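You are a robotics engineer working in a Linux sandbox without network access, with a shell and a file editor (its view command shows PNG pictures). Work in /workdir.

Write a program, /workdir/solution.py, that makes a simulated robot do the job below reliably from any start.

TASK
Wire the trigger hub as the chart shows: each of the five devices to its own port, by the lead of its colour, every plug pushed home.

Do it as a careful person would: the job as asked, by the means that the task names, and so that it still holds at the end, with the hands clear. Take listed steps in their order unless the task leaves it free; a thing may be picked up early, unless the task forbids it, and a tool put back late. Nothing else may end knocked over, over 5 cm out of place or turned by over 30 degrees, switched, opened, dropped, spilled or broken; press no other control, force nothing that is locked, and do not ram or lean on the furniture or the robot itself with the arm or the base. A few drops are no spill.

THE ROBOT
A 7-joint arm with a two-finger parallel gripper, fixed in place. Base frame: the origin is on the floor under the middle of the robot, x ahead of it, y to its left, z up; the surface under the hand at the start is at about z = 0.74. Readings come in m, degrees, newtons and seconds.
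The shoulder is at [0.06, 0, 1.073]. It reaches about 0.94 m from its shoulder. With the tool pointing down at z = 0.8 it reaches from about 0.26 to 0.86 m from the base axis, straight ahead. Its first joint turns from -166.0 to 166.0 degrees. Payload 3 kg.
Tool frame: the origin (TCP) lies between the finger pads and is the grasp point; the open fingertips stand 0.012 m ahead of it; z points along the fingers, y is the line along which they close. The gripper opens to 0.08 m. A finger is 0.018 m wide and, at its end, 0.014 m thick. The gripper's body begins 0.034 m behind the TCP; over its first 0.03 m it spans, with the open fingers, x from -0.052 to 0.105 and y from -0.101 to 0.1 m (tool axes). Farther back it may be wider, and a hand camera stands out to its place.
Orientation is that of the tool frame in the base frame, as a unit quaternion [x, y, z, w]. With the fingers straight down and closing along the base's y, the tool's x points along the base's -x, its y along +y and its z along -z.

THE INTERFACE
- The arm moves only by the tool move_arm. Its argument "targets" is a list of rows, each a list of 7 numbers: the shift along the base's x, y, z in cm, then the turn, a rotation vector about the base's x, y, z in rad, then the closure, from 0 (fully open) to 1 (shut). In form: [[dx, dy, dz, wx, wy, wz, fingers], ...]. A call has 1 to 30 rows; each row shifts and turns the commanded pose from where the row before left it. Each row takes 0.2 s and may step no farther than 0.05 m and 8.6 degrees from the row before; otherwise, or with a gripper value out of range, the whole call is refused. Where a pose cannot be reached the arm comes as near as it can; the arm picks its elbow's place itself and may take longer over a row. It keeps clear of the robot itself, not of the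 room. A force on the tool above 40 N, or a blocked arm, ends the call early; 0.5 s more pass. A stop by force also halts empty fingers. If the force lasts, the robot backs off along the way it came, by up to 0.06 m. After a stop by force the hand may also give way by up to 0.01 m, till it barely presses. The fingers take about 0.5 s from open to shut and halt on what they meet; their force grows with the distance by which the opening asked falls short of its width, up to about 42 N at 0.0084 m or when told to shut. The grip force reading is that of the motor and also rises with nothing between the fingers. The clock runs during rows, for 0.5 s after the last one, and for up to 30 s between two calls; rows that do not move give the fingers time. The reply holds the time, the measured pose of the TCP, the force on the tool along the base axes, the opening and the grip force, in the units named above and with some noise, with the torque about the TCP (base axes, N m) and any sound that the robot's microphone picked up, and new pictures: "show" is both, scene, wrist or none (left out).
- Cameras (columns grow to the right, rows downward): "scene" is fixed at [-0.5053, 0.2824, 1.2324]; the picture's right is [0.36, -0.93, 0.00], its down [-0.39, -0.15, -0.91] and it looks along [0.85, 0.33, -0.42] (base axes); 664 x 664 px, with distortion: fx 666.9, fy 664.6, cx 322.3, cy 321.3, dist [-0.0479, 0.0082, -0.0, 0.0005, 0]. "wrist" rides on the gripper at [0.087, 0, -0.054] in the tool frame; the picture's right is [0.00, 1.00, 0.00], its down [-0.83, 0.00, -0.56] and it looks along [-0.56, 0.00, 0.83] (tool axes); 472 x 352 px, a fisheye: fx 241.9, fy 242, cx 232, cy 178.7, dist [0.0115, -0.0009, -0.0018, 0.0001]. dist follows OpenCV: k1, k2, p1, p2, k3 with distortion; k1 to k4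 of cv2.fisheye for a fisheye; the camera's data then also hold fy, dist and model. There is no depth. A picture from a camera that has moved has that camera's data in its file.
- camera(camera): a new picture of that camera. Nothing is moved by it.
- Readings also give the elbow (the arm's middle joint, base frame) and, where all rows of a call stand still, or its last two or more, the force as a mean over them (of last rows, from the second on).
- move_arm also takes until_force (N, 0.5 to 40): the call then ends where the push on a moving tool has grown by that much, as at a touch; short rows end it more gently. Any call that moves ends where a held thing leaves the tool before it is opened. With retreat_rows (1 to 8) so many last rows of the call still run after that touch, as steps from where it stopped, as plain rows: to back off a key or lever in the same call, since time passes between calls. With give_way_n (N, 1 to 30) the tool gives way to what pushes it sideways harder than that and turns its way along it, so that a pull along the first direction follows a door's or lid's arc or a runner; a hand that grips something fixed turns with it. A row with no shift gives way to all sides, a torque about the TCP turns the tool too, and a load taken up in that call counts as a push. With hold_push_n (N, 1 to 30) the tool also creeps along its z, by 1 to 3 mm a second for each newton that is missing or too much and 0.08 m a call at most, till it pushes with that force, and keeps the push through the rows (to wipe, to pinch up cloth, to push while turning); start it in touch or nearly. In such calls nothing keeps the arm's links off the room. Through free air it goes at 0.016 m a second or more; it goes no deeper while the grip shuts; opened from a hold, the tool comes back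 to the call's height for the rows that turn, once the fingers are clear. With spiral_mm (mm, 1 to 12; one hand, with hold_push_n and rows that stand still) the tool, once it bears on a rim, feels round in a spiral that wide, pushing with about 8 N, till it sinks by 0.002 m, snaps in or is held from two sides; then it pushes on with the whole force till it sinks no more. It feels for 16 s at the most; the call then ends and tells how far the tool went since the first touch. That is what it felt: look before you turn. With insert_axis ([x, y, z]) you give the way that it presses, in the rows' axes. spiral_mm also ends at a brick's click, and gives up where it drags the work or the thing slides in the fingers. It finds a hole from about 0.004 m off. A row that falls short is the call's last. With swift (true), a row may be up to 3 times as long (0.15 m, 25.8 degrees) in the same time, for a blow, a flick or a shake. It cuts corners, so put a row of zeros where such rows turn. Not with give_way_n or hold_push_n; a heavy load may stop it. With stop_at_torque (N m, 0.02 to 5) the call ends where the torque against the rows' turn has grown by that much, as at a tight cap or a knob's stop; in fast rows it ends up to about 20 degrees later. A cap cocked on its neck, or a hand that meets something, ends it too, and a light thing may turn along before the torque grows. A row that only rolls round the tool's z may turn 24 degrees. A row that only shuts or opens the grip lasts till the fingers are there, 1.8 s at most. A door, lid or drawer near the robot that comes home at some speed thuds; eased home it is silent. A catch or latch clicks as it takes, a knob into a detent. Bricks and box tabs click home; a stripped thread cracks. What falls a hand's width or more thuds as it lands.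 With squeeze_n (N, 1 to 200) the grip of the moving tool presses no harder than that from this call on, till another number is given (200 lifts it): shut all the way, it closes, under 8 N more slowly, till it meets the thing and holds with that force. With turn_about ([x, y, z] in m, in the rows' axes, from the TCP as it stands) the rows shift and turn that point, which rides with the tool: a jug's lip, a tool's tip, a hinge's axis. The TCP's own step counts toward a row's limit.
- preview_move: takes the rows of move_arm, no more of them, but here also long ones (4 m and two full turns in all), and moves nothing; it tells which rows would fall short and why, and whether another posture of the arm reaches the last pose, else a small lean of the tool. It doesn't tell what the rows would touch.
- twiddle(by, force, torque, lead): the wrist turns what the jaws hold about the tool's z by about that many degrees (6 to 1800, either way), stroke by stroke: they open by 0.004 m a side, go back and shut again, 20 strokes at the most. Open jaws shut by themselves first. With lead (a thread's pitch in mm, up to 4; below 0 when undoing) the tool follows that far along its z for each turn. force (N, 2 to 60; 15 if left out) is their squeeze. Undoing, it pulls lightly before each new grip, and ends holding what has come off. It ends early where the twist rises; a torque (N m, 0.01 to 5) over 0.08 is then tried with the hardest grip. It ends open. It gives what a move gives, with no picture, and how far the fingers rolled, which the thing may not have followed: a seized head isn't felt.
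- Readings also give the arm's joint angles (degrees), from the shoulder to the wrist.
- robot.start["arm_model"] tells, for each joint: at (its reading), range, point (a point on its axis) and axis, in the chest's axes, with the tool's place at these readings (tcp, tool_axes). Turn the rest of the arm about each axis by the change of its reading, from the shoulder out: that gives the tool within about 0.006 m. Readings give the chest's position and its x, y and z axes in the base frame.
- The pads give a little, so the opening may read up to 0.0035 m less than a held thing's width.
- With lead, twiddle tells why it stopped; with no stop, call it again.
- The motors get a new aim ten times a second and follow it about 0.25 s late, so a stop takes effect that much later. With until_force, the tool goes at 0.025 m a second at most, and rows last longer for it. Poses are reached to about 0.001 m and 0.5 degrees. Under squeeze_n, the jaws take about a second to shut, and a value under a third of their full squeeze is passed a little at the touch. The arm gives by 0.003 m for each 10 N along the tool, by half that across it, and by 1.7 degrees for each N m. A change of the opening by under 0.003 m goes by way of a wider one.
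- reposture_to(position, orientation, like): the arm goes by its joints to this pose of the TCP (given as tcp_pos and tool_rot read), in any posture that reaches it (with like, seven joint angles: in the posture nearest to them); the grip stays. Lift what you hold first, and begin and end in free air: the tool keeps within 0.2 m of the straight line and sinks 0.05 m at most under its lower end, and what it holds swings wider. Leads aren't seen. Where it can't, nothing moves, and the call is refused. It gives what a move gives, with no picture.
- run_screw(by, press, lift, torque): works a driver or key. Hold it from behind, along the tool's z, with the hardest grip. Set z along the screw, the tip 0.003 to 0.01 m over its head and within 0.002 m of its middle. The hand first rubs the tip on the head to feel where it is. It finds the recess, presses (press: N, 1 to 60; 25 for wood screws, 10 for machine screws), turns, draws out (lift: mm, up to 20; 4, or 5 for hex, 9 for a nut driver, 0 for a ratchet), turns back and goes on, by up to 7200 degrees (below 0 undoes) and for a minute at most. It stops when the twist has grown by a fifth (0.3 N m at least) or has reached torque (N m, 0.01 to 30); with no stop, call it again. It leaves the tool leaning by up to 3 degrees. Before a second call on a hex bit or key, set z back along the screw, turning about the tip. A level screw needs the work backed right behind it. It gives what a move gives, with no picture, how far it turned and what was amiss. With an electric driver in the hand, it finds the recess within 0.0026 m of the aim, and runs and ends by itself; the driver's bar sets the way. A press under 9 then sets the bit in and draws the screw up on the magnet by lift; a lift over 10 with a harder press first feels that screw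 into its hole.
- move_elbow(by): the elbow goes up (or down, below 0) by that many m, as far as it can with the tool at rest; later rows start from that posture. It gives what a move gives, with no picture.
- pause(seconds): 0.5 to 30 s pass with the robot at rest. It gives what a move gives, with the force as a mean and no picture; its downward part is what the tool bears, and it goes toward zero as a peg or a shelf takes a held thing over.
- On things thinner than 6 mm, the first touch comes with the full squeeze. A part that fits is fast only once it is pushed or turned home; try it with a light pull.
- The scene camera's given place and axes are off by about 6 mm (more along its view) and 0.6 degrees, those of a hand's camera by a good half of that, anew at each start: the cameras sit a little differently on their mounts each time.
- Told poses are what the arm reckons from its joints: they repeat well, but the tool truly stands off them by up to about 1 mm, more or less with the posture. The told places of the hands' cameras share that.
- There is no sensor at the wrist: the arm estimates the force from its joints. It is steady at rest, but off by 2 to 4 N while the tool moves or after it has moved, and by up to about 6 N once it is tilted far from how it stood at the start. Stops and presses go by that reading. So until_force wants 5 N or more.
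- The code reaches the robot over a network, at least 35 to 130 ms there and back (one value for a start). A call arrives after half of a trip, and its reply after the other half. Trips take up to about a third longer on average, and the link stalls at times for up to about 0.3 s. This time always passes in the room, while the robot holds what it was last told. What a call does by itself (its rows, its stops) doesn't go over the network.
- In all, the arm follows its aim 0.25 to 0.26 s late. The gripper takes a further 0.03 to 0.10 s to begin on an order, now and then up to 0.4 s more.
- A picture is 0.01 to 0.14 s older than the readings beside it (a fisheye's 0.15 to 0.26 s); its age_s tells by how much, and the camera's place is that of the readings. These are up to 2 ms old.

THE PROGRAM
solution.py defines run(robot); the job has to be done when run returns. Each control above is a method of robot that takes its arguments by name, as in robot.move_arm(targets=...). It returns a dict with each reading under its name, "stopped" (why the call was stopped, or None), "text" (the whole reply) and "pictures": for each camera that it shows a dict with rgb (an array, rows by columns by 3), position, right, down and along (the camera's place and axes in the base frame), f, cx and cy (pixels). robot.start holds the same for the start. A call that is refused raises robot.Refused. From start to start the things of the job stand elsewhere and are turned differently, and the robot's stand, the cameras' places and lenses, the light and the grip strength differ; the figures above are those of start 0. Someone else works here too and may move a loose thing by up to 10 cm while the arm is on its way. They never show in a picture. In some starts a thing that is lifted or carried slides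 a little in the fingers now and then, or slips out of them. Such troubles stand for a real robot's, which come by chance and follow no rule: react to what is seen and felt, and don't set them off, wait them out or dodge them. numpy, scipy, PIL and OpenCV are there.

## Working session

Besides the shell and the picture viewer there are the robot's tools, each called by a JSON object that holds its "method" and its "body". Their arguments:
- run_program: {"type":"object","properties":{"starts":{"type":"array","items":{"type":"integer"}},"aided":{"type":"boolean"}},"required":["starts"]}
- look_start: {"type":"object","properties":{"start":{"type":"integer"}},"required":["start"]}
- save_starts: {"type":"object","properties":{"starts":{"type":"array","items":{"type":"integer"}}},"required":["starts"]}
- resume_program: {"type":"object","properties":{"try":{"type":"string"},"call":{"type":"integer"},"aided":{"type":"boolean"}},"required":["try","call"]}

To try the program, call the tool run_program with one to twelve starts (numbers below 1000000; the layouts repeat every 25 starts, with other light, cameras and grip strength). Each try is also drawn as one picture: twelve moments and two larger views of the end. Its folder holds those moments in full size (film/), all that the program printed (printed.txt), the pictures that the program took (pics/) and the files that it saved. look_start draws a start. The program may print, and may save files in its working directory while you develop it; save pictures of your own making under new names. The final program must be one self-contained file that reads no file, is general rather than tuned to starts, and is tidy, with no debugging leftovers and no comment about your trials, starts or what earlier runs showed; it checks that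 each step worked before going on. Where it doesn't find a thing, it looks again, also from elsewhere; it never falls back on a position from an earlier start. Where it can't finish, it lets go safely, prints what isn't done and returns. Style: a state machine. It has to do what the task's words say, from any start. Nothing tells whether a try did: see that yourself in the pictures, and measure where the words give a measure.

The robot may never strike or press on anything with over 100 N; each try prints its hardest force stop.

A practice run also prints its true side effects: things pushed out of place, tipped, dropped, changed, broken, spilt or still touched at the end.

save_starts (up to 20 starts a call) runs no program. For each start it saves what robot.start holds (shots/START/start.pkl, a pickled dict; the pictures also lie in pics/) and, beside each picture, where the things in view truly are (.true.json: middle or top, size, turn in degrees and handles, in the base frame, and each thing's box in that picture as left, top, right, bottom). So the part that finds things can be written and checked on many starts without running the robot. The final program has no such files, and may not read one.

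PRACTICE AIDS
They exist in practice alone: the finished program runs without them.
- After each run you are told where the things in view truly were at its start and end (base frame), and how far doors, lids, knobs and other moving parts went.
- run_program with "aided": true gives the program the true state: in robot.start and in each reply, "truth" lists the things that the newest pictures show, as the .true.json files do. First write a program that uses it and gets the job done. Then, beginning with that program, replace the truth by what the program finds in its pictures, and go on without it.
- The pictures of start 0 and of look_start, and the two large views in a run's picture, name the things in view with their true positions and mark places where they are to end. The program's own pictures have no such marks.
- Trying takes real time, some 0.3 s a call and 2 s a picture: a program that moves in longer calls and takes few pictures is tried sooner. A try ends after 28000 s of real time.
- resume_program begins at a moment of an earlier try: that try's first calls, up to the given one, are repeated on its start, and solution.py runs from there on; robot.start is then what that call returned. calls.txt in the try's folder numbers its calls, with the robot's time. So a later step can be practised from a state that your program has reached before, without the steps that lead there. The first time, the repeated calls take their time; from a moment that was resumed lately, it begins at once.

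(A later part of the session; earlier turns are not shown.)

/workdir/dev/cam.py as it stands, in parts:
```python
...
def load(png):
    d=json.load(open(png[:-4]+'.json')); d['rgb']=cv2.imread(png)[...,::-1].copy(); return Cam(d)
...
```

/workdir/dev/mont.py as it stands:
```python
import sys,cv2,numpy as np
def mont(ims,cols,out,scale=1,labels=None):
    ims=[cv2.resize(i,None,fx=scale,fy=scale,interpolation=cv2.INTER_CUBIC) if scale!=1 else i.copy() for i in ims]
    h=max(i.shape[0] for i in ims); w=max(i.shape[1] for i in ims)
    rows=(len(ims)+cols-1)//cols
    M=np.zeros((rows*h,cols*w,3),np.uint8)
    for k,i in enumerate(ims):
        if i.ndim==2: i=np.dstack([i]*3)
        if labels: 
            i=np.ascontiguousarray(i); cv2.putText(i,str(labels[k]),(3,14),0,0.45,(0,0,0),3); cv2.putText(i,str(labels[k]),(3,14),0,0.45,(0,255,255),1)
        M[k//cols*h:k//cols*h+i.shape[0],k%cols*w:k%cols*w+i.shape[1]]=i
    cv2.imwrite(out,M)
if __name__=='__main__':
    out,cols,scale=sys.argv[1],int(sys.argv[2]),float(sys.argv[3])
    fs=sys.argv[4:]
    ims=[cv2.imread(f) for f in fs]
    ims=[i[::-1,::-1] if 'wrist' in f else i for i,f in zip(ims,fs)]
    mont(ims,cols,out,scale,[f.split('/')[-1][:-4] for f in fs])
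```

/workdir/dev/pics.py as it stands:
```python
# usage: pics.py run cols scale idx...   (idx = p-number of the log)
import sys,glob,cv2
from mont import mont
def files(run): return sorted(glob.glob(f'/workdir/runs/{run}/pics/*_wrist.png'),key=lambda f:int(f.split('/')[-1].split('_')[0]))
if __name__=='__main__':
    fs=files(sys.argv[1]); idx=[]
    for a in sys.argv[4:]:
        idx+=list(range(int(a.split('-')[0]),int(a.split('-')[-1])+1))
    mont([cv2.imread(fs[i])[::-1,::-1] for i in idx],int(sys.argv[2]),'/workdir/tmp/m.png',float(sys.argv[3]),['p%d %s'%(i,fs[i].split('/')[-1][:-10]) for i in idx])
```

```bash
cd /workdir/dev && grep  "choose\|RAISED\|insert\|inspect" ../runs/012_start4/log.txt | sed -e 's/ q \[.*//' | cut -c1-150 | head -70
```

```text
[37|58|p18] choose -> sweep ('sweep', 'yellow', '0.000', '(-0.248,0.069)', '0', '(-0.248,0.135)', '1.00')
[48|76|p21] choose -> relay ('plug', 'yellow', '0.000', '(-0.232,0.147)', '59', '(-0.340,0.345)', '0.37')
[71|126|p29] inspect [('the green port of the hub', False, 0.0), ('the green port of the device', False, 0.0)]
[71|126|p29] choose -> relay ('plug', 'yellow', '0.000', '(0.014,0.120)', '52', '(0.091,0.345)', '0.35')
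[86|157|p32] choose -> relay ('plug', 'red', '0.000', '(0.248,0.241)', '97', '(0.310,0.305)', '0.01')
[102|184|p35] choose -> relay ('plug', 'red', '0.000', '(-0.092,0.186)', '106', '(-0.125,0.305)', '0.03')
[116|210|p38] choose -> relay ('plug', 'green', '0.000', '(-0.123,0.238)', '109', '(-0.340,0.265)', '0.03')
[131|237|p41] choose -> relay ('plug', 'green', '0.000', '(0.083,0.245)', '81', '(0.096,0.265)', '0.35')
[146|263|p44] choose -> relay ('plug', 'purple', '0.000', '(-0.290,0.163)', '87', '(-0.340,0.225)', '0.03')
[162|290|p47] choose -> relay ('plug', 'purple', '0.000', '(0.078,0.147)', '79', '(0.095,0.225)', '0.02')
[178|316|p50] choose -> relay ('plug', 'blue', '0.000', '(-0.184,0.120)', '96', '(-0.110,0.155)', '0.43')
[194|343|p53] choose -> sweep ('sweep', 'blue', '0.000', '(0.305,0.050)', '0', '(0.305,0.135)', '1.00')
[207|364|p56] choose -> pick ('wire', 'blue', '0.000', '(-0.103,0.154)', '-91', None, '-2.00')
[225|393|p59] insert the blue port of the hub snap True gap 0.9 -> release
[230|402|p60] inspect [('the blue port of the hub', True, 0.0)]
[234|413|p62] choose -> pick ('wire', 'blue', '0.000', '(0.359,0.144)', '67', None, '-2.00')
[252|441|p65] insert the blue port of the device snap True gap 0.8 -> release
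[257|450|p66] inspect [('the blue port of the device', True, 0.0)]
[261|458|p68] choose -> pick ('wire', 'purple', '0.000', '(-0.321,0.223)', '-91', None, '-2.00')
[279|487|p71] insert the purple port of the device snap True gap 0.9 -> release
[284|496|p72] inspect [('the purple port of the device', True, 0.0)]
[288|507|p74] choose -> relay ('plug', 'purple', '0.000', '(-0.002,0.227)', '100', '(0.020,0.200)', '0.35')
[304|533|p77] choose -> pick ('wire', 'purple', '0.000', '(0.013,0.196)', '108', None, '-2.00')
[320|561|p80] insert the purple port of the hub snap True gap 0.5 -> release
[325|570|p81] inspect [('the purple port of the hub', True, 0.0)]
[329|578|p83] choose -> pick ('wire', 'green', '0.000', '(-0.323,0.265)', '-87', None, '-2.00')
[347|607|p86] insert the green port of the device snap True gap 0.3 -> release
[352|615|p87] inspect [('the green port of the device', True, 0.0)]
[356|624|p89] choose -> relay ('plug', 'green', '0.000', '(0.059,0.274)', '105', '(0.010,0.300)', '0.37')
[370|650|p92] choose -> pick ('wire', 'green', '0.000', '(0.004,0.291)', '132', None, '-2.00')
[386|680|p95] insert the green port of the hub snap True gap 0.2 -> release
[391|688|p96] inspect [('the green port of the hub', True, 0.0)]
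[395|697|p98] choose -> relay ('plug', 'red', '0.000', '(-0.182,0.194)', '44', '(-0.110,0.305)', '0.55')
[408|721|p101] choose -> relay ('plug', 'red', '0.000', '(0.120,0.157)', '106', '(0.261,0.305)', '0.03')
[424|749|p104] choose -> relay ('plug', 'red', '0.000', '(-0.149,0.175)', '80', '(-0.178,0.305)', '0.15')
[437|775|p107] choose -> relay ('plug', 'red', '0.007', '(-0.180,0.308)', '38', '(-0.293,0.279)', '0.21')
[450|799|p110] choose -> pick ('wire', 'red', '0.000', '(-0.294,0.279)', '-103', None, '-2.00')
[469|830|p113] insert the red port of the hub snap True gap 1.1 -> release
[474|838|p114] inspect [('the red port of the hub', True, 0.0)]
[478|849|p116] choose -> pick ('wire', 'red', '0.000', '(0.132,0.213)', '122', None, '-2.00')
[496|879|p119] insert the red port of the device snap True gap 0.3 -> release
[501|888|p120] inspect [('the red port of the device', True, 0.0)]
[509|906|p124] inspect [('the red port of the hub', True, 0.0), ('the red port of the device', True, 0.0)]
[509|906|p124] choose -> pick ('wire', 'yellow', '0.000', '(-0.328,0.344)', '-97', None, '-2.00')
[522|935|p127] insert the yellow port of the device snap True gap 0.7 -> release
[527|943|p128] inspect [('the yellow port of the device', True, 0.0)]
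[539|968|p134] inspect [('the yellow port of the hub', False, 0.0), ('the red port of the hub', True, 0.0), ('the red port of the device', True, 0.0),
[539|968|p134] choose -> sweep ('sweep', 'yellow', '0.086', '(-0.172,0.056)', '0', '(-0.172,0.135)', '2.22')
[561|1004|p141] inspect [('the yellow port of the hub', False, 0.0), ('the red port of the hub', True, 0.0), ('the red port of the device', True, 0.0)
[561|1004|p141] choose -> relay ('cord', 'yellow', '0.150', '(-0.161,0.149)', '-12', '(-0.034,0.212)', '2.34')
[582|1047|p148] inspect [('the yellow port of the hub', False, 0.0), ('the red port of the hub', True, 0.0), ('the red port of the device', True, 0.0)
[582|1047|p148] choose -> relay ('plug', 'yellow', '0.000', '(-0.207,0.155)', '-3', '(-0.340,0.345)', '0.03')
[584|1052|p149] relay RAISED Setback('the yellow lead is not where it was')
[594|1068|p153] inspect [('the red port of the hub', False, 0.0), ('the red port of the device', True, 0.0)]
[594|1068|p153] choose -> sweep ('sweep', 'red', '0.118', '(0.020,0.085)', '0', '(0.020,0.135)', '2.54')
[596|1074|p154] sweep RAISED Setback('the red lead is not where it was')
[607|1093|p158] inspect [('the red port of the hub', False, 0.0), ('the red port of the device', True, 0.0)]
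[607|1093|p158] choose -> sweep ('sweep', 'red', '0.134', '(0.005,0.080)', '0', '(0.005,0.135)', '2.94')
[622|1121|p163] inspect [('the red port of the hub', True, 0.0), ('the red port of the device', True, 0.0)]
[622|1121|p163] choose -> relay ('plug', 'yellow', '0.000', '(-0.046,0.199)', '53', '(-0.340,0.345)', '0.03')
[639|1155|p168] inspect [('the red port of the hub', True, np.float64(0.0021)), ('the red port of the device', True, 0.0)]
[639|1155|p168] choose -> press_home ('plug', 'yellow', '0.000', '(-0.046,0.199)', '53', '(-0.340,0.345)', '0.03')
[647|1184|p168] insert the red port of the hub snap False gap -1.3 -> release
[652|1193|p169] inspect [('the red port of the hub', True, 0.0)]
[660|1209|p173] inspect [('the red port of the hub', True, 0.0), ('the red port of the device', True, 0.0)]
[660|1209|p173] choose -> pick ('wire', 'yellow', '0.000', '(-0.333,0.341)', '-96', None, '-2.00')
[676|1240|p176] insert the yellow port of the device snap True gap 2.0 -> release
[681|1248|p177] inspect [('the yellow port of the device', True, 0.0)]
[693|1273|p183] inspect [('the yellow port of the hub', False, 0.0), ('the red port of the hub', True, 0.0), ('the red port of the device', True, 0.0)
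[693|1273|p183] choose -> relay ('cord', 'yellow', '0.070', '(-0.207,0.074)', '12', '(0.022,0.269)', '1.53')
```

```bash
cd /workdir/dev && grep -n "fell short\|at its end\|reach" ../runs/012_start9/log.txt | cut -c1-520 | head -6; n=$(grep -n "fell short" ../runs/012_start9/log.txt | head -1 | cut -d: -f1); sed -n "$((n-10)),$((n+6))p" ../runs/012_start9/log.txt | cut -c1-400; head -c 1500 ../runs/012_start9/calls.txt; cat ik.py | head -60
```

```text
174:[498|898|p130]    send {} (0.274,0.042) h=0.1440 F [-0.4  0.8  1.9] w 0.0 ['out of reach, approached as far as the arm can: row 11 (row 11: joint 6, 7 at its end (1 is at the shoulder); short by 0.003 m and 7.0 degrees)']
175:[498|898|p130] inspect RAISED Setback('the arm fell short of its goal')
176:[498|898|p130] release RAISED Setback('the arm fell short of its goal')
177:[500|900|p130]    send {} (0.266,0.052) h=0.1667 F [-0.3  2.9  0.8] w 0.008 ['out of reach, approached as far as the arm can: row 3 (row 3: joint 5, 6, 7 at its end (1 is at the shoulder); short by 0.014 m and 1.0 degrees)']
178:[502|902|p130]    send {} (0.266,0.053) h=0.1656 F [-1.5  3.4 -0.2] w 0.0 ['out of reach, approached as far as the arm can: row 3 (row 3: joint 6, 7 at its end (1 is at the shoulder); short by 0.021 m and 7.0 degrees)']
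179:[502|902|p130] look RAISED Setback('the arm fell short of its goal')
[476|861|p127]    straighten [-103.5, 29.6, 76.9, 116.2, -36.7, 77.7, -9.8] -> [-33.9, 8.6, -0.2, 118.1, -10.4, 67.9, -29.2] 3.3s [-0.    -0.001 -0.   ]
[476|861|p127] choose -> pick ('wire', 'blue', '0.000', '(0.348,0.222)', '89', None, '-2.00') q [-33.9, 8.6, -0.2, 118.1, -10.4, 67.9, -29.2]
[478|866|p128]    fit ['LYING'] blue m=0.81 d [-0.8 -0.6 -0. ] -0.8 -0.0 err [-2.2 -0.1 -0. ] yaw 1 pitch -0.0 tilt 90 ft [0.74, 0.753] | prior 
[480|869|p129]    fit ['RESTING'] blue m=0.76 d [ 2.2 -0.3 -0.4] -0.6 -2.7 err [ 0.  -0.4 -0.4] yaw 0 pitch -2.7 tilt 90 ft [0.74, 0.753] | prior 
[485|874|p129]    send {'until_force': 10} (0.350,0.221) h=0.0160 F [-2.1  0.9  3. ] w 0.025 []
[489|881|p130]    fit ['HELD'] blue m=0.94 d [0.6 0.1 0.6] -0.0 -0.6 err [-0.2  0.2 -0.3] yaw -0 pitch -25.7 tilt 66 ft [0.775, 0.807] | prior err [-0.8  0.1 -0.9] yaw -0 pitch -25.1 tilt 66 ft [0.775, 0.807]
[489|881|p130]    fit ['SLID'] blue m=0.98 d [0.7 0.1 0.6] -0.0 -1.6 err [-0.1  0.2 -0.2] yaw -0 pitch -26.7 tilt 66 ft [0.775, 0.807] | prior 
[494|891|p130]    send {'until_force': 18} (0.290,0.020) h=0.0407 F [-0.9  2.8  1. ] w 0.0163 ['heard: snap', "stopped in row 20: the force on the tool changed by as much as was asked; the commanded pose now lies on the row's line, as far along as the tool got"]
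[494|891|p130] insert the blue port of the device snap True gap -1.0 -> release
[498|898|p130]    send {} (0.274,0.042) h=0.1440 F [-0.4  0.8  1.9] w 0.0 ['out of reach, approached as far as the arm can: row 11 (row 11: joint 6, 7 at its end (1 is at the shoulder); short by 0.003 m and 7.0 degrees)']
[498|898|p130] inspect RAISED Setback('the arm fell short of its goal')
[498|898|p130] release RAISED Setback('the arm fell short of its goal')
[500|900|p130]    send {} (0.266,0.052) h=0.1667 F [-0.3  2.9  0.8] w 0.008 ['out of reach, approached as far as the arm can: row 3 (row 3: joint 5, 6, 7 at its end (1 is at the shoulder); short by 0.014 m and 1.0 degrees)']
[502|902|p130]    send {} (0.266,0.053) h=0.1656 F [-1.5  3.4 -0.2] w 0.0 ['out of reach, approached as far as the arm can: row 3 (row 3: joint 6, 7 at its end (1 is at the shoulder); short by 0.021 m and 7.0 degrees)']
[502|902|p130] look RAISED Setback('the arm fell short of its goal')
[504|904|p130]    send {} (0.260,0.061) h=0.1823 F [-1.9 -0.6  2.1] w 0.008 ['out of reach, approached as far as the arm can: row 2 (row 2: joint 5, 6, 7 at its end (1 is at the shoulder); short by 0.008 m and 1.0 degrees)']
[506|906|p130]    send {} (0.259,0.063) h=0.1825 F [-0.7 -1.1  1.5] w 0.0 ['out of reach, approached as far as the arm can: row 3 (row 3: joint 5, 6, 7 at its end (1 is at the shoulder); short by 0.017 m and 7.0 degrees)']
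1 4.7 s move_arm
2 5.4 s move_arm
3 7.4 s move_arm
4 8.1 s move_arm
5 10.2 s move_arm
6 10.9 s move_arm
7 13.8 s move_arm
8 14.5 s move_arm
9 17.4 s move_arm
10 18.1 s move_arm
11 21.7 s move_arm
12 22.4 s move_arm
13 24.8 s move_arm
14 25.6 s move_arm
15 26.4 s move_arm
16 27.6 s move_arm
17 28.3 s move_arm
18 30.1 s move_arm
19 31.6 s move_arm
20 32.9 s move_arm
21 33.6 s move_arm
22 34.6 s move_arm
23 35.4 s move_arm
24 36.4 s move_arm
25 37.2 s move_arm
26 38.0 s move_arm
27 38.8 s move_arm
28 39.8 s move_arm
29 40.6 s move_arm
30 41.8 s move_arm
31 42.6 s move_arm
32 43.8 s move_arm
33 44.6 s move_arm
34 47.4 s move_arm
35 48.2 s move_arm
36 51.1 s move_arm
37 51.9 s move_arm
38 56.2 s reposture_to
39 60.6 s move_arm
40 61.4 s move_arm
41 62.7 s move_arm
42 63.5 s move_arm
43 64.3 s move_arm
44 65.0 s move_arm
45 67.0 s move_arm
46 68.2 s move_arm
47 71.2 s move_arm
48 72.1 s move_arm
49 73.7 s move_arm
50 74.7 s move_arm
51 78.9 s move_arm
52 79.7 s move_arm
53 82.5 s move_arm
54 83.3 s move_arm
55 87.3 s move_arm
56 88.0 s move_arm
57 89.4 s move_arm
58 90.1 s move_arm
59 90.9 s move_arm
60 92.9 s move_arm
61 94.0 s move_arm
62 98.4 s move_arm
63 99.4 s move_arm
64 100.9 s move_arm
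65 102.1 s move_arm
66 106.4 s move_arm
67 107.2 s move_arm
68 110.2 s move_arm
69 111.0 s move_arm
70 114.3 s reposture_to
71 119.1 s move_arm
72 120.7 s move_arm
73 122.0 s move_arm
74 124.0 s move_arm
75 125.2 s move_arm
76 127.8 s move_arm
77 128.9 s move_arm
78 130.4 s move_arm
79 131.6import pickle,numpy as np
from scipy.spatial.transform import Rotation as Rot
from scipy.optimize import least_squares
from base import frame
m=pickle.load(open('../shots/0/start.pkl','rb'))['arm_model']
at=np.radians(m['at']); rng=np.radians(m['range'])
def fk(q):
    p=np.array(m['tcp']); R=np.array(m['tool_axes']).T
    for i in range(6,-1,-1):
        r=Rot.from_rotvec(np.array(m['axis'][i])*(q[i]-at[i])).as_matrix()
        p=r@(p-m['point'][i])+m['point'][i]; R=r@R
    return p+[0,0,1.073],R
def ik(p,R):
    az=np.arctan2(p[1],p[0]-.06); yaw=np.arctan2(-R[1,0],-R[0,0])
    q0=np.clip([az,.5,0,2,0,.5,(az-yaw+np.pi+.8)%(2*np.pi)-np.pi-.8],rng[:,0]+.01,rng[:,1]-.01)
    def r(q):
        a,b=fk(q); return np.r_[(a-p)*1000,Rot.from_matrix(b@R.T).as_rotvec()*200,q[2]*.05]
    f=least_squares(r,q0,bounds=rng.T); return np.abs(f.fun[:6]).max().round(1),np.degrees(f.x).round(0)
if __name__=='__main__':
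    for p,yaw,th in [((.56,.71,.779),90,25),((.60,.71,.779),90,25),((.62,.71,.779),90,25),((.56,.66,.81),90,25),((.66,-.56,.779),0,25),((.66,0,.779),0,25),
      ((.34,0,.755),90,25),((.34,0,.755),-90,25),((.34,0,.755),0,25),((.40,0,.755),0,25),((.45,0,.755),0,25),((.34,0,.755),45,25),((.34,-.2,.755),90,25),((.34,.2,.755),90,25),((.30,0,.755),90,0),
      ((.0,.39,.755),0,25),((.0,.39,.755),180,25),((.1,.39,.755),180,25),((-.3,.39,.755),180,25),((.6,.6,.755),0,0),((.6,.6,.755),0,25),((.45,.54,.995),90,-15),((-.2,.54,.995),90,-15)]:
        print(p,yaw,th,*ik(np.array(p),frame(yaw,th)))
```

```bash
cd /workdir/dev && python3 -c "
import pickle,glob
m=pickle.load(open('../shots/0/start.pkl','rb'))['arm_model']; print(m['range'])
for f in sorted(glob.glob('../runs/012_start9/fit_*.pkl')):
    d=pickle.load(open(f,'rb')); r=d['reading']
    print(f[-8:-4],d['kind'],d['plug'][0],r['tcp_pos'],r['joint angles'])
" | awk '!s[$1]++' | tail -42; grep -h "choose" ../runs/012_start9/log.txt | tail -3 | cut -c1-250
```

```text
[[-164.0, 164.0], [-99.0, 99.0], [-164.0, 164.0], [6.0, 174.0], [-164.0, 164.0], [-33.0, 179.0], [-209.0, 119.0]]
0247 HELD yellow [0.5504, -0.3047, 0.8014] [-65.7, 36.2, 32.6, 119.0, -34.8, 34.1, -8.8]
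0258 SEATED yellow [0.6406, -0.3361, 0.8851] [-78.5, 65.4, 64.1, 81.9, -34.5, 75.5, -105.4]
0264 SEATED yellow [0.6403, -0.3343, 0.8841] [-32.0, 42.2, -4.1, 83.0, 23.9, 71.9, -136.3]
0266 SEATED yellow [0.6396, -0.165, 0.8853] [-21.0, 28.1, -0.5, 107.4, 28.1, 57.4, -130.0]
0287 SEATED yellow [0.6402, -0.3343, 0.885] [-20.9, 43.7, -19.1, 82.5, 34.2, 75.0, -141.7]
0289 SEATED yellow [0.6404, -0.1648, 0.8849] [-6.7, 29.7, -16.6, 106.2, 36.5, 61.3, -134.5]
0300 SEATED yellow [0.6403, -0.3351, 0.8855] [-30.8, 42.0, -5.8, 83.2, 25.2, 71.8, -137.2]
0302 SEATED yellow [0.6398, -0.1645, 0.885] [-21.0, 28.3, -0.6, 107.1, 28.0, 57.8, -129.3]
0315 SEATED yellow [0.6403, -0.3363, 0.8849] [-32.7, 42.4, -3.4, 82.5, 23.4, 72.1, -136.2]
0321 SEATED yellow [0.6417, -0.3346, 0.8846] [-25.8, 42.9, -12.3, 82.5, 29.5, 73.2, -139.4]
0323 SEATED yellow [0.64, -0.1644, 0.8845] [-13.3, 28.8, -9.1, 106.7, 32.4, 59.5, -132.2]
0334 SEATED yellow [0.6407, -0.3344, 0.8852] [-31.5, 42.2, -4.9, 82.8, 24.9, 72.2, -137.1]
0336 SEATED yellow [0.6395, -0.1646, 0.8849] [-21.6, 28.3, 0.1, 107.2, 27.5, 57.6, -129.1]
0357 SEATED yellow [0.6408, -0.3345, 0.8854] [-20.8, 44.2, -19.6, 81.6, 34.5, 76.0, -141.5]
0359 SEATED yellow [0.6402, -0.1648, 0.885] [-6.1, 29.5, -17.1, 106.5, 36.4, 60.9, -134.4]
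0370 SEATED yellow [0.6406, -0.3353, 0.8853] [-31.6, 42.3, -4.9, 82.6, 24.7, 72.4, -136.6]
0372 SEATED yellow [0.6401, -0.1649, 0.8849] [-21.9, 28.2, 0.4, 107.4, 27.7, 57.1, -129.6]
0387 SEATED yellow [0.6404, -0.3345, 0.8852] [-32.7, 42.3, -3.4, 82.7, 23.8, 72.2, -136.3]
0389 SEATED yellow [0.6395, -0.1651, 0.885] [-21.5, 28.3, -0.2, 107.1, 28.0, 57.9, -129.5]
0402 SEATED yellow [0.641, -0.3352, 0.8849] [-33.0, 42.4, -2.9, 82.4, 23.1, 72.1, -136.0]
0408 SEATED yellow [0.6406, -0.3344, 0.8851] [-26.5, 42.8, -11.5, 82.5, 29.0, 73.6, -138.8]
0410 SEATED yellow [0.6398, -0.1648, 0.8854] [-14.0, 28.6, -8.3, 106.8, 32.0, 59.3, -131.8]
0421 SEATED yellow [0.6405, -0.3355, 0.8843] [-17.8, 44.9, -23.6, 81.7, 37.1, 76.5, -143.1]
0423 SEATED yellow [0.6399, -0.1645, 0.8853] [-1.8, 30.2, -22.0, 106.4, 39.3, 62.1, -136.1]
0437 SEATED yellow [0.6401, -0.3341, 0.8858] [-31.1, 42.1, -5.4, 83.0, 25.0, 72.2, -137.2]
0439 SEATED yellow [0.6398, -0.1653, 0.8855] [-21.3, 28.2, -0.3, 107.2, 27.9, 57.6, -129.6]
0461 HELD blue [0.5524, -0.0925, 0.8014] [-50.7, 28.1, 35.6, 134.4, -36.7, 26.8, 15.2]
0472 SEATED blue [0.6397, -0.1232, 0.8855] [-81.2, 64.1, 73.4, 109.9, -42.1, 60.4, -81.7]
0489 HELD blue [0.5523, 0.1551, 0.802] [63.6, 32.9, -42.1, 130.4, 44.2, 31.8, -13.0]
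[439|796|p118] choose -> sweep ('sweep', 'yellow', '0.118', '(-0.168,0.065)', '0', '(-0.168,0.135)', '2.54') q [-21.3, 28.2, -0.3, 107.2, 27.9, 57.6, -129.6]
[448|811|p121] choose -> pick ('wire', 'blue', '0.000', '(-0.097,0.221)', '-93', None, '-2.00') q [20.1, -6.9, -14.3, 136.6, 0.0, 66.7, 5.9]
[476|861|p127] choose -> pick ('wire', 'blue', '0.000', '(0.348,0.222)', '89', None, '-2.00') q [-33.9, 8.6, -0.2, 118.1, -10.4, 67.9, -29.2]
```

```bash
cd /workdir/dev && ls; cat e3.py | head -60; grep -l move_elbow *.py ../runs/*/calls.txt 2>/dev/null; grep -h "elbow" ../runs/0*/printed.txt | head
```

```text
base.py
build.sh
cam.py
dbg.py
e1.py
e2.py
e3.py
ik.py
lg.sh
m1.py
m2.py
m3.py
m4.py
mont.py
p1_view.py
p2_leads.py
p3_arm.py
p4_plan.py
p5_job.py
pics.py
stats.py
sub.py
t1.py
t2.py
t3.py
t4.py
t5.py
t6.py
t7.py
t8.py
util.py

def run(robot):
    J=Job(robot); arm=J.arm
    q=lambda: arm.reading['joint angles']
    J.find_row()
    print(J.row.origin,np.degrees(J.row.yaw),q(),arm.reading['elbow'])
    r=robot.move_elbow(by=0.3); arm.reading=r; print('elbow',q(),r['elbow'],r['time_s'],r['text'][-300:].replace('\n',' | '))
    for s in (0.18,-0.18,0.18):
        arm.travel(J.facing(s,0.205,0.25,-17),0.0); print('look',q(),arm.reading['elbow'],arm.reading['time_s'])
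        r=robot.move_elbow(by=0.3); arm.reading=r; print('  elbow',q(),r['elbow'],r['time_s'],r['tcp_pos'])
    if abs(J.row.yaw)<0.5:
        for yaw,lean in ((90,0),(0,0),(-90,0),(-90,25),(0,25)):
            arm.travel(Pose(at_height([0.45,0,0],0.145),np.radians(yaw),np.radians(lean)),0.0)
            r=robot.move_elbow(by=0.3); arm.reading=r; print(yaw,lean,q())
            for h in (0.014,0.055,0.145):
                rows=[arm.row((0,0,h-0.145))]+[arm.row((-0.01,0,0))]*22
                print('   ',h,robot.preview_move(targets=rows)['text'][:170].replace('\n',' '))
    else:
        for lean,back in ((25,.021),(27.5,.024),(30,.027)):
            p=J.facing(-0.325,0.05,0.041,lean)
            arm.travel(p._replace(place=at_height(p.place+np.array([0,-0.05,0]),0.145)),0.0)
            r=robot.move_elbow(by=0.3); arm.reading=r; print(lean,q())
            rows=sum(arm.route([p],0.15),[]); n=len(rows)
            rows+=[arm.row(0.002*heading(J.row.yaw))]*26
            print('   ',n,robot.preview_move(targets=rows)['text'][:250].replace('\n',' '))
e3.py
../runs/009_start0/calls.txt
../runs/009_start1/calls.txt
../runs/010_start0/calls.txt
../runs/010_start1/calls.txt
../runs/010_start3/calls.txt
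../runs/010_start8/calls.txt
elbow: [0.142, -0.0001, 1.3889]
elbow: [0.218, -0.047, 1.3549]
elbow [64.0, 17.9, 8.3, 106.8, -6.5, 65.1, -15.1] [0.1259, 0.162, 1.3478] 8.8 -0.05, -0.12, 0.1] | grip_width: 0.08 | gripper_force: 0.0 | joint angles: [64.0, 17.9, 8.3, 106.8, -6.5, 65.1, -15.1] | elbow: [0.1259, 0.162, 1.3478] | out of reach, approached as far as the arm can: row 1 | chest position: [-0.0001, 0.0, 1.0729] | chest axes: [[1.0, 0.0, 0.0], [0.0, 1.0, 0.0], [0.0, 0.0, 1.0]]
  elbow [73.1, 11.2, 17.9, 114.6, -2.9, 71.9, 2.4] [0.076, 0.1399, 1.3679] 11.7 [0.058, 0.5237, 0.99]
  elbow [56.0, 27.9, 2.7, 89.5, -10.4, 77.3, -27.8] [0.18, 0.1851, 1.3141] 15.2 [0.4184, 0.5234, 0.9897]
  elbow [74.3, 11.0, 16.8, 114.9, -3.1, 71.6, 2.7] [0.0738, 0.139, 1.368] 18.8 [0.0574, 0.5235, 0.9896]
elbow [1.7, -2.8, -20.6, 134.3, -4.8, 57.8, -16.3] [0.122, -0.0271, 1.3919] 7.5 0.02, -0.05] | grip_width: 0.0801 | gripper_force: 0.0 | joint angles: [1.7, -2.8, -20.6, 134.3, -4.8, 57.8, -16.3] | elbow: [0.122, -0.0271, 1.3919] | out of reach, approached as far as the arm can: row 1 | chest position: [-0.0001, 0.0001, 1.073] | chest axes: [[1.0, 0.0, 0.0], [0.0, 1.0, 0.0], [0.0, 0.0, 1.0]]
  elbow [12.3, -6.4, -7.3, 136.2, 0.4, 67.3, 4.1] [0.1068, 0.0, 1.396] 10.3 [0.4761, 0.0392, 0.9901]
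  elbow [-9.0, 10.8, -26.2, 116.5, -5.8, 67.6, -33.3] [0.185, -0.057, 1.369] 14.1 [0.4816, -0.3209, 0.9902]
  elbow [10.6, -6.6, -5.7, 136.4, 0.8, 66.9, 4.0] [0.1062, 0.0002, 1.3958] 17.6 [0.4767, 0.0392, 0.9903]
```

```bash
cd /workdir/dev && python3 -c "
import glob,cv2
from mont import mont
fs=sorted(glob.glob('../runs/012_start4/map_*.png'))[:28]
mont([cv2.imread(f) for f in fs],4,'/workdir/tmp/m.png',0.9,['']*len(fs))
"
```

```text
(no output)
```

View /workdir/tmp/m.png

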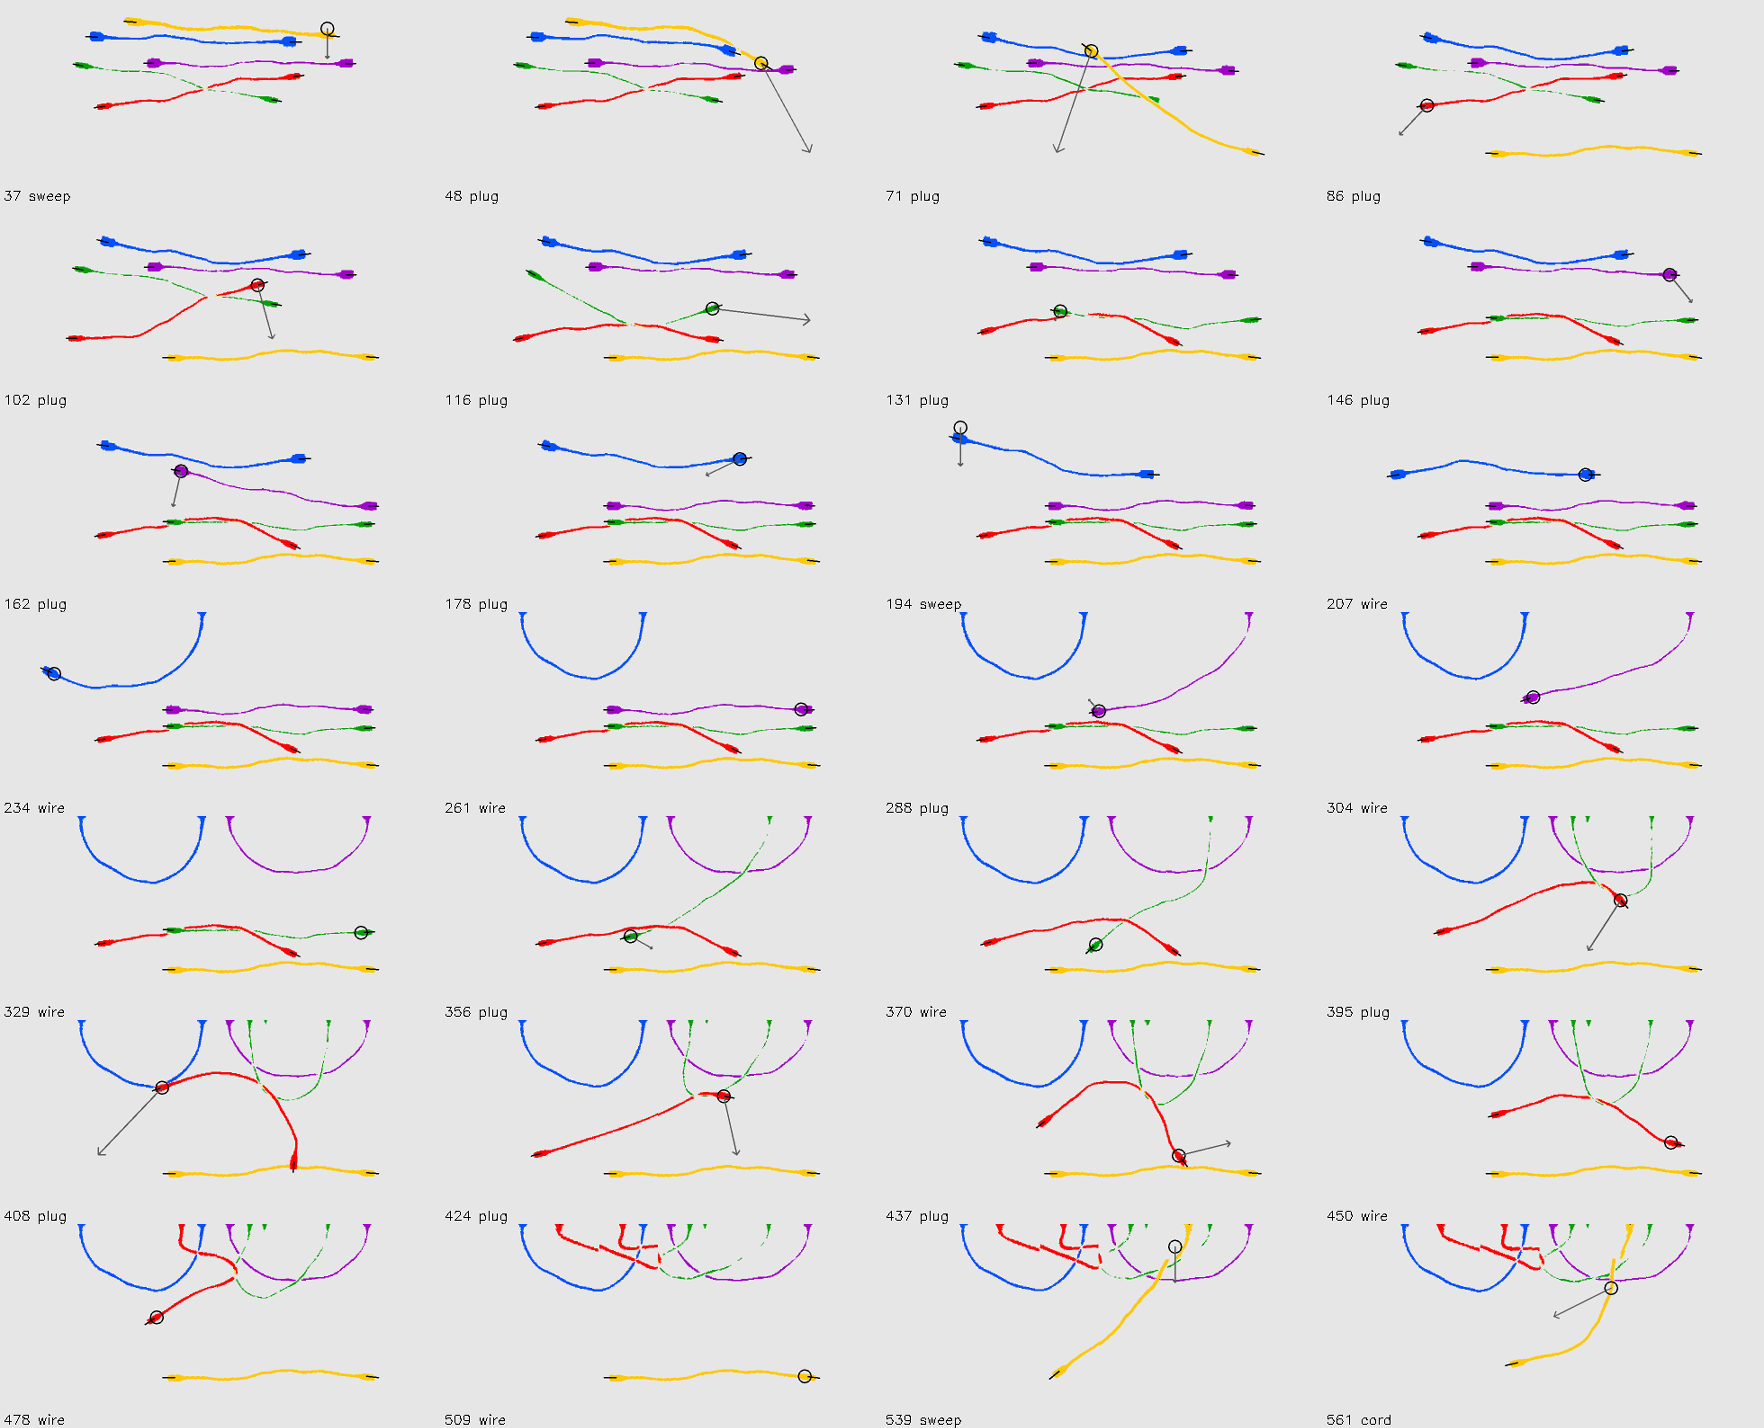

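```bash
cd /workdir/dev && grep -n "p15[0-9]\]" ../runs/012_start4/log.txt | cut -c1-160 | head -20; python3 pics.py 012_start4 3 1.3 123 124 152 153 162 163
```

```text
198:[592|1066|p152]    seat m=0.69 [ 0.5 -0.7 -0. ]
199:[594|1068|p153]    seat m=1.00 [ 1.1 -1.1 -0. ]
200:[594|1068|p153] inspect [('the red port of the hub', False, 0.0), ('the red port of the device', True, 0.0)]
201:[594|1068|p153] choose -> sweep ('sweep', 'red', '0.118', '(0.020,0.085)', '0', '(0.020,0.135)', '2.54') q [75.0, 40.1, 20.3, 92.8, 16.1, 50.0, -100.0]
202:[596|1074|p154]    fit ['LYING'] red m=0.46 d [-13.5  24.9   0. ] 15.6 0.0 err [-11.8  23.1 -25.5] yaw 6 pitch -0.0 tilt 91 ft [0.764, 0.78] | prior 
203:[596|1074|p154] sweep RAISED Setback('the red lead is not where it was')
204:[603|1086|p156]    straighten [91.1, 21.7, -27.9, 102.3, 2.6, 73.6, -27.8] -> [67.9, 19.6, -1.8, 102.2, -6.6, 73.9, -21.4] 1.9s [ 0.001 -0.    -0.   ]
205:[605|1090|p157]    seat m=0.69 [ 0.8 -0.8 -0. ]
206:[607|1093|p158]    seat m=1.00 [ 0.6 -0.9 -0. ]
207:[607|1093|p158] inspect [('the red port of the hub', False, 0.0), ('the red port of the device', True, 0.0)]
208:[607|1093|p158] choose -> sweep ('sweep', 'red', '0.134', '(0.005,0.080)', '0', '(0.005,0.135)', '2.94') q [67.0, 42.5, 30.0, 93.3, 7.3, 48.5, -95.2]
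209:[609|1098|p159]    fit ['LYING'] red m=0.36 d [24.4 13.7  0. ] 23.1 -0.0 err [ 21.6  -0.2 -25.5] yaw 16 pitch -0.0 tilt 91 ft [0.764, 0.78] | prior 
210:[612|1103|p159]    send {'until_force': 8} (0.005,0.041) h=0.0163 F [ 0.8 -0.5 -0.1] w 0.0 []
```

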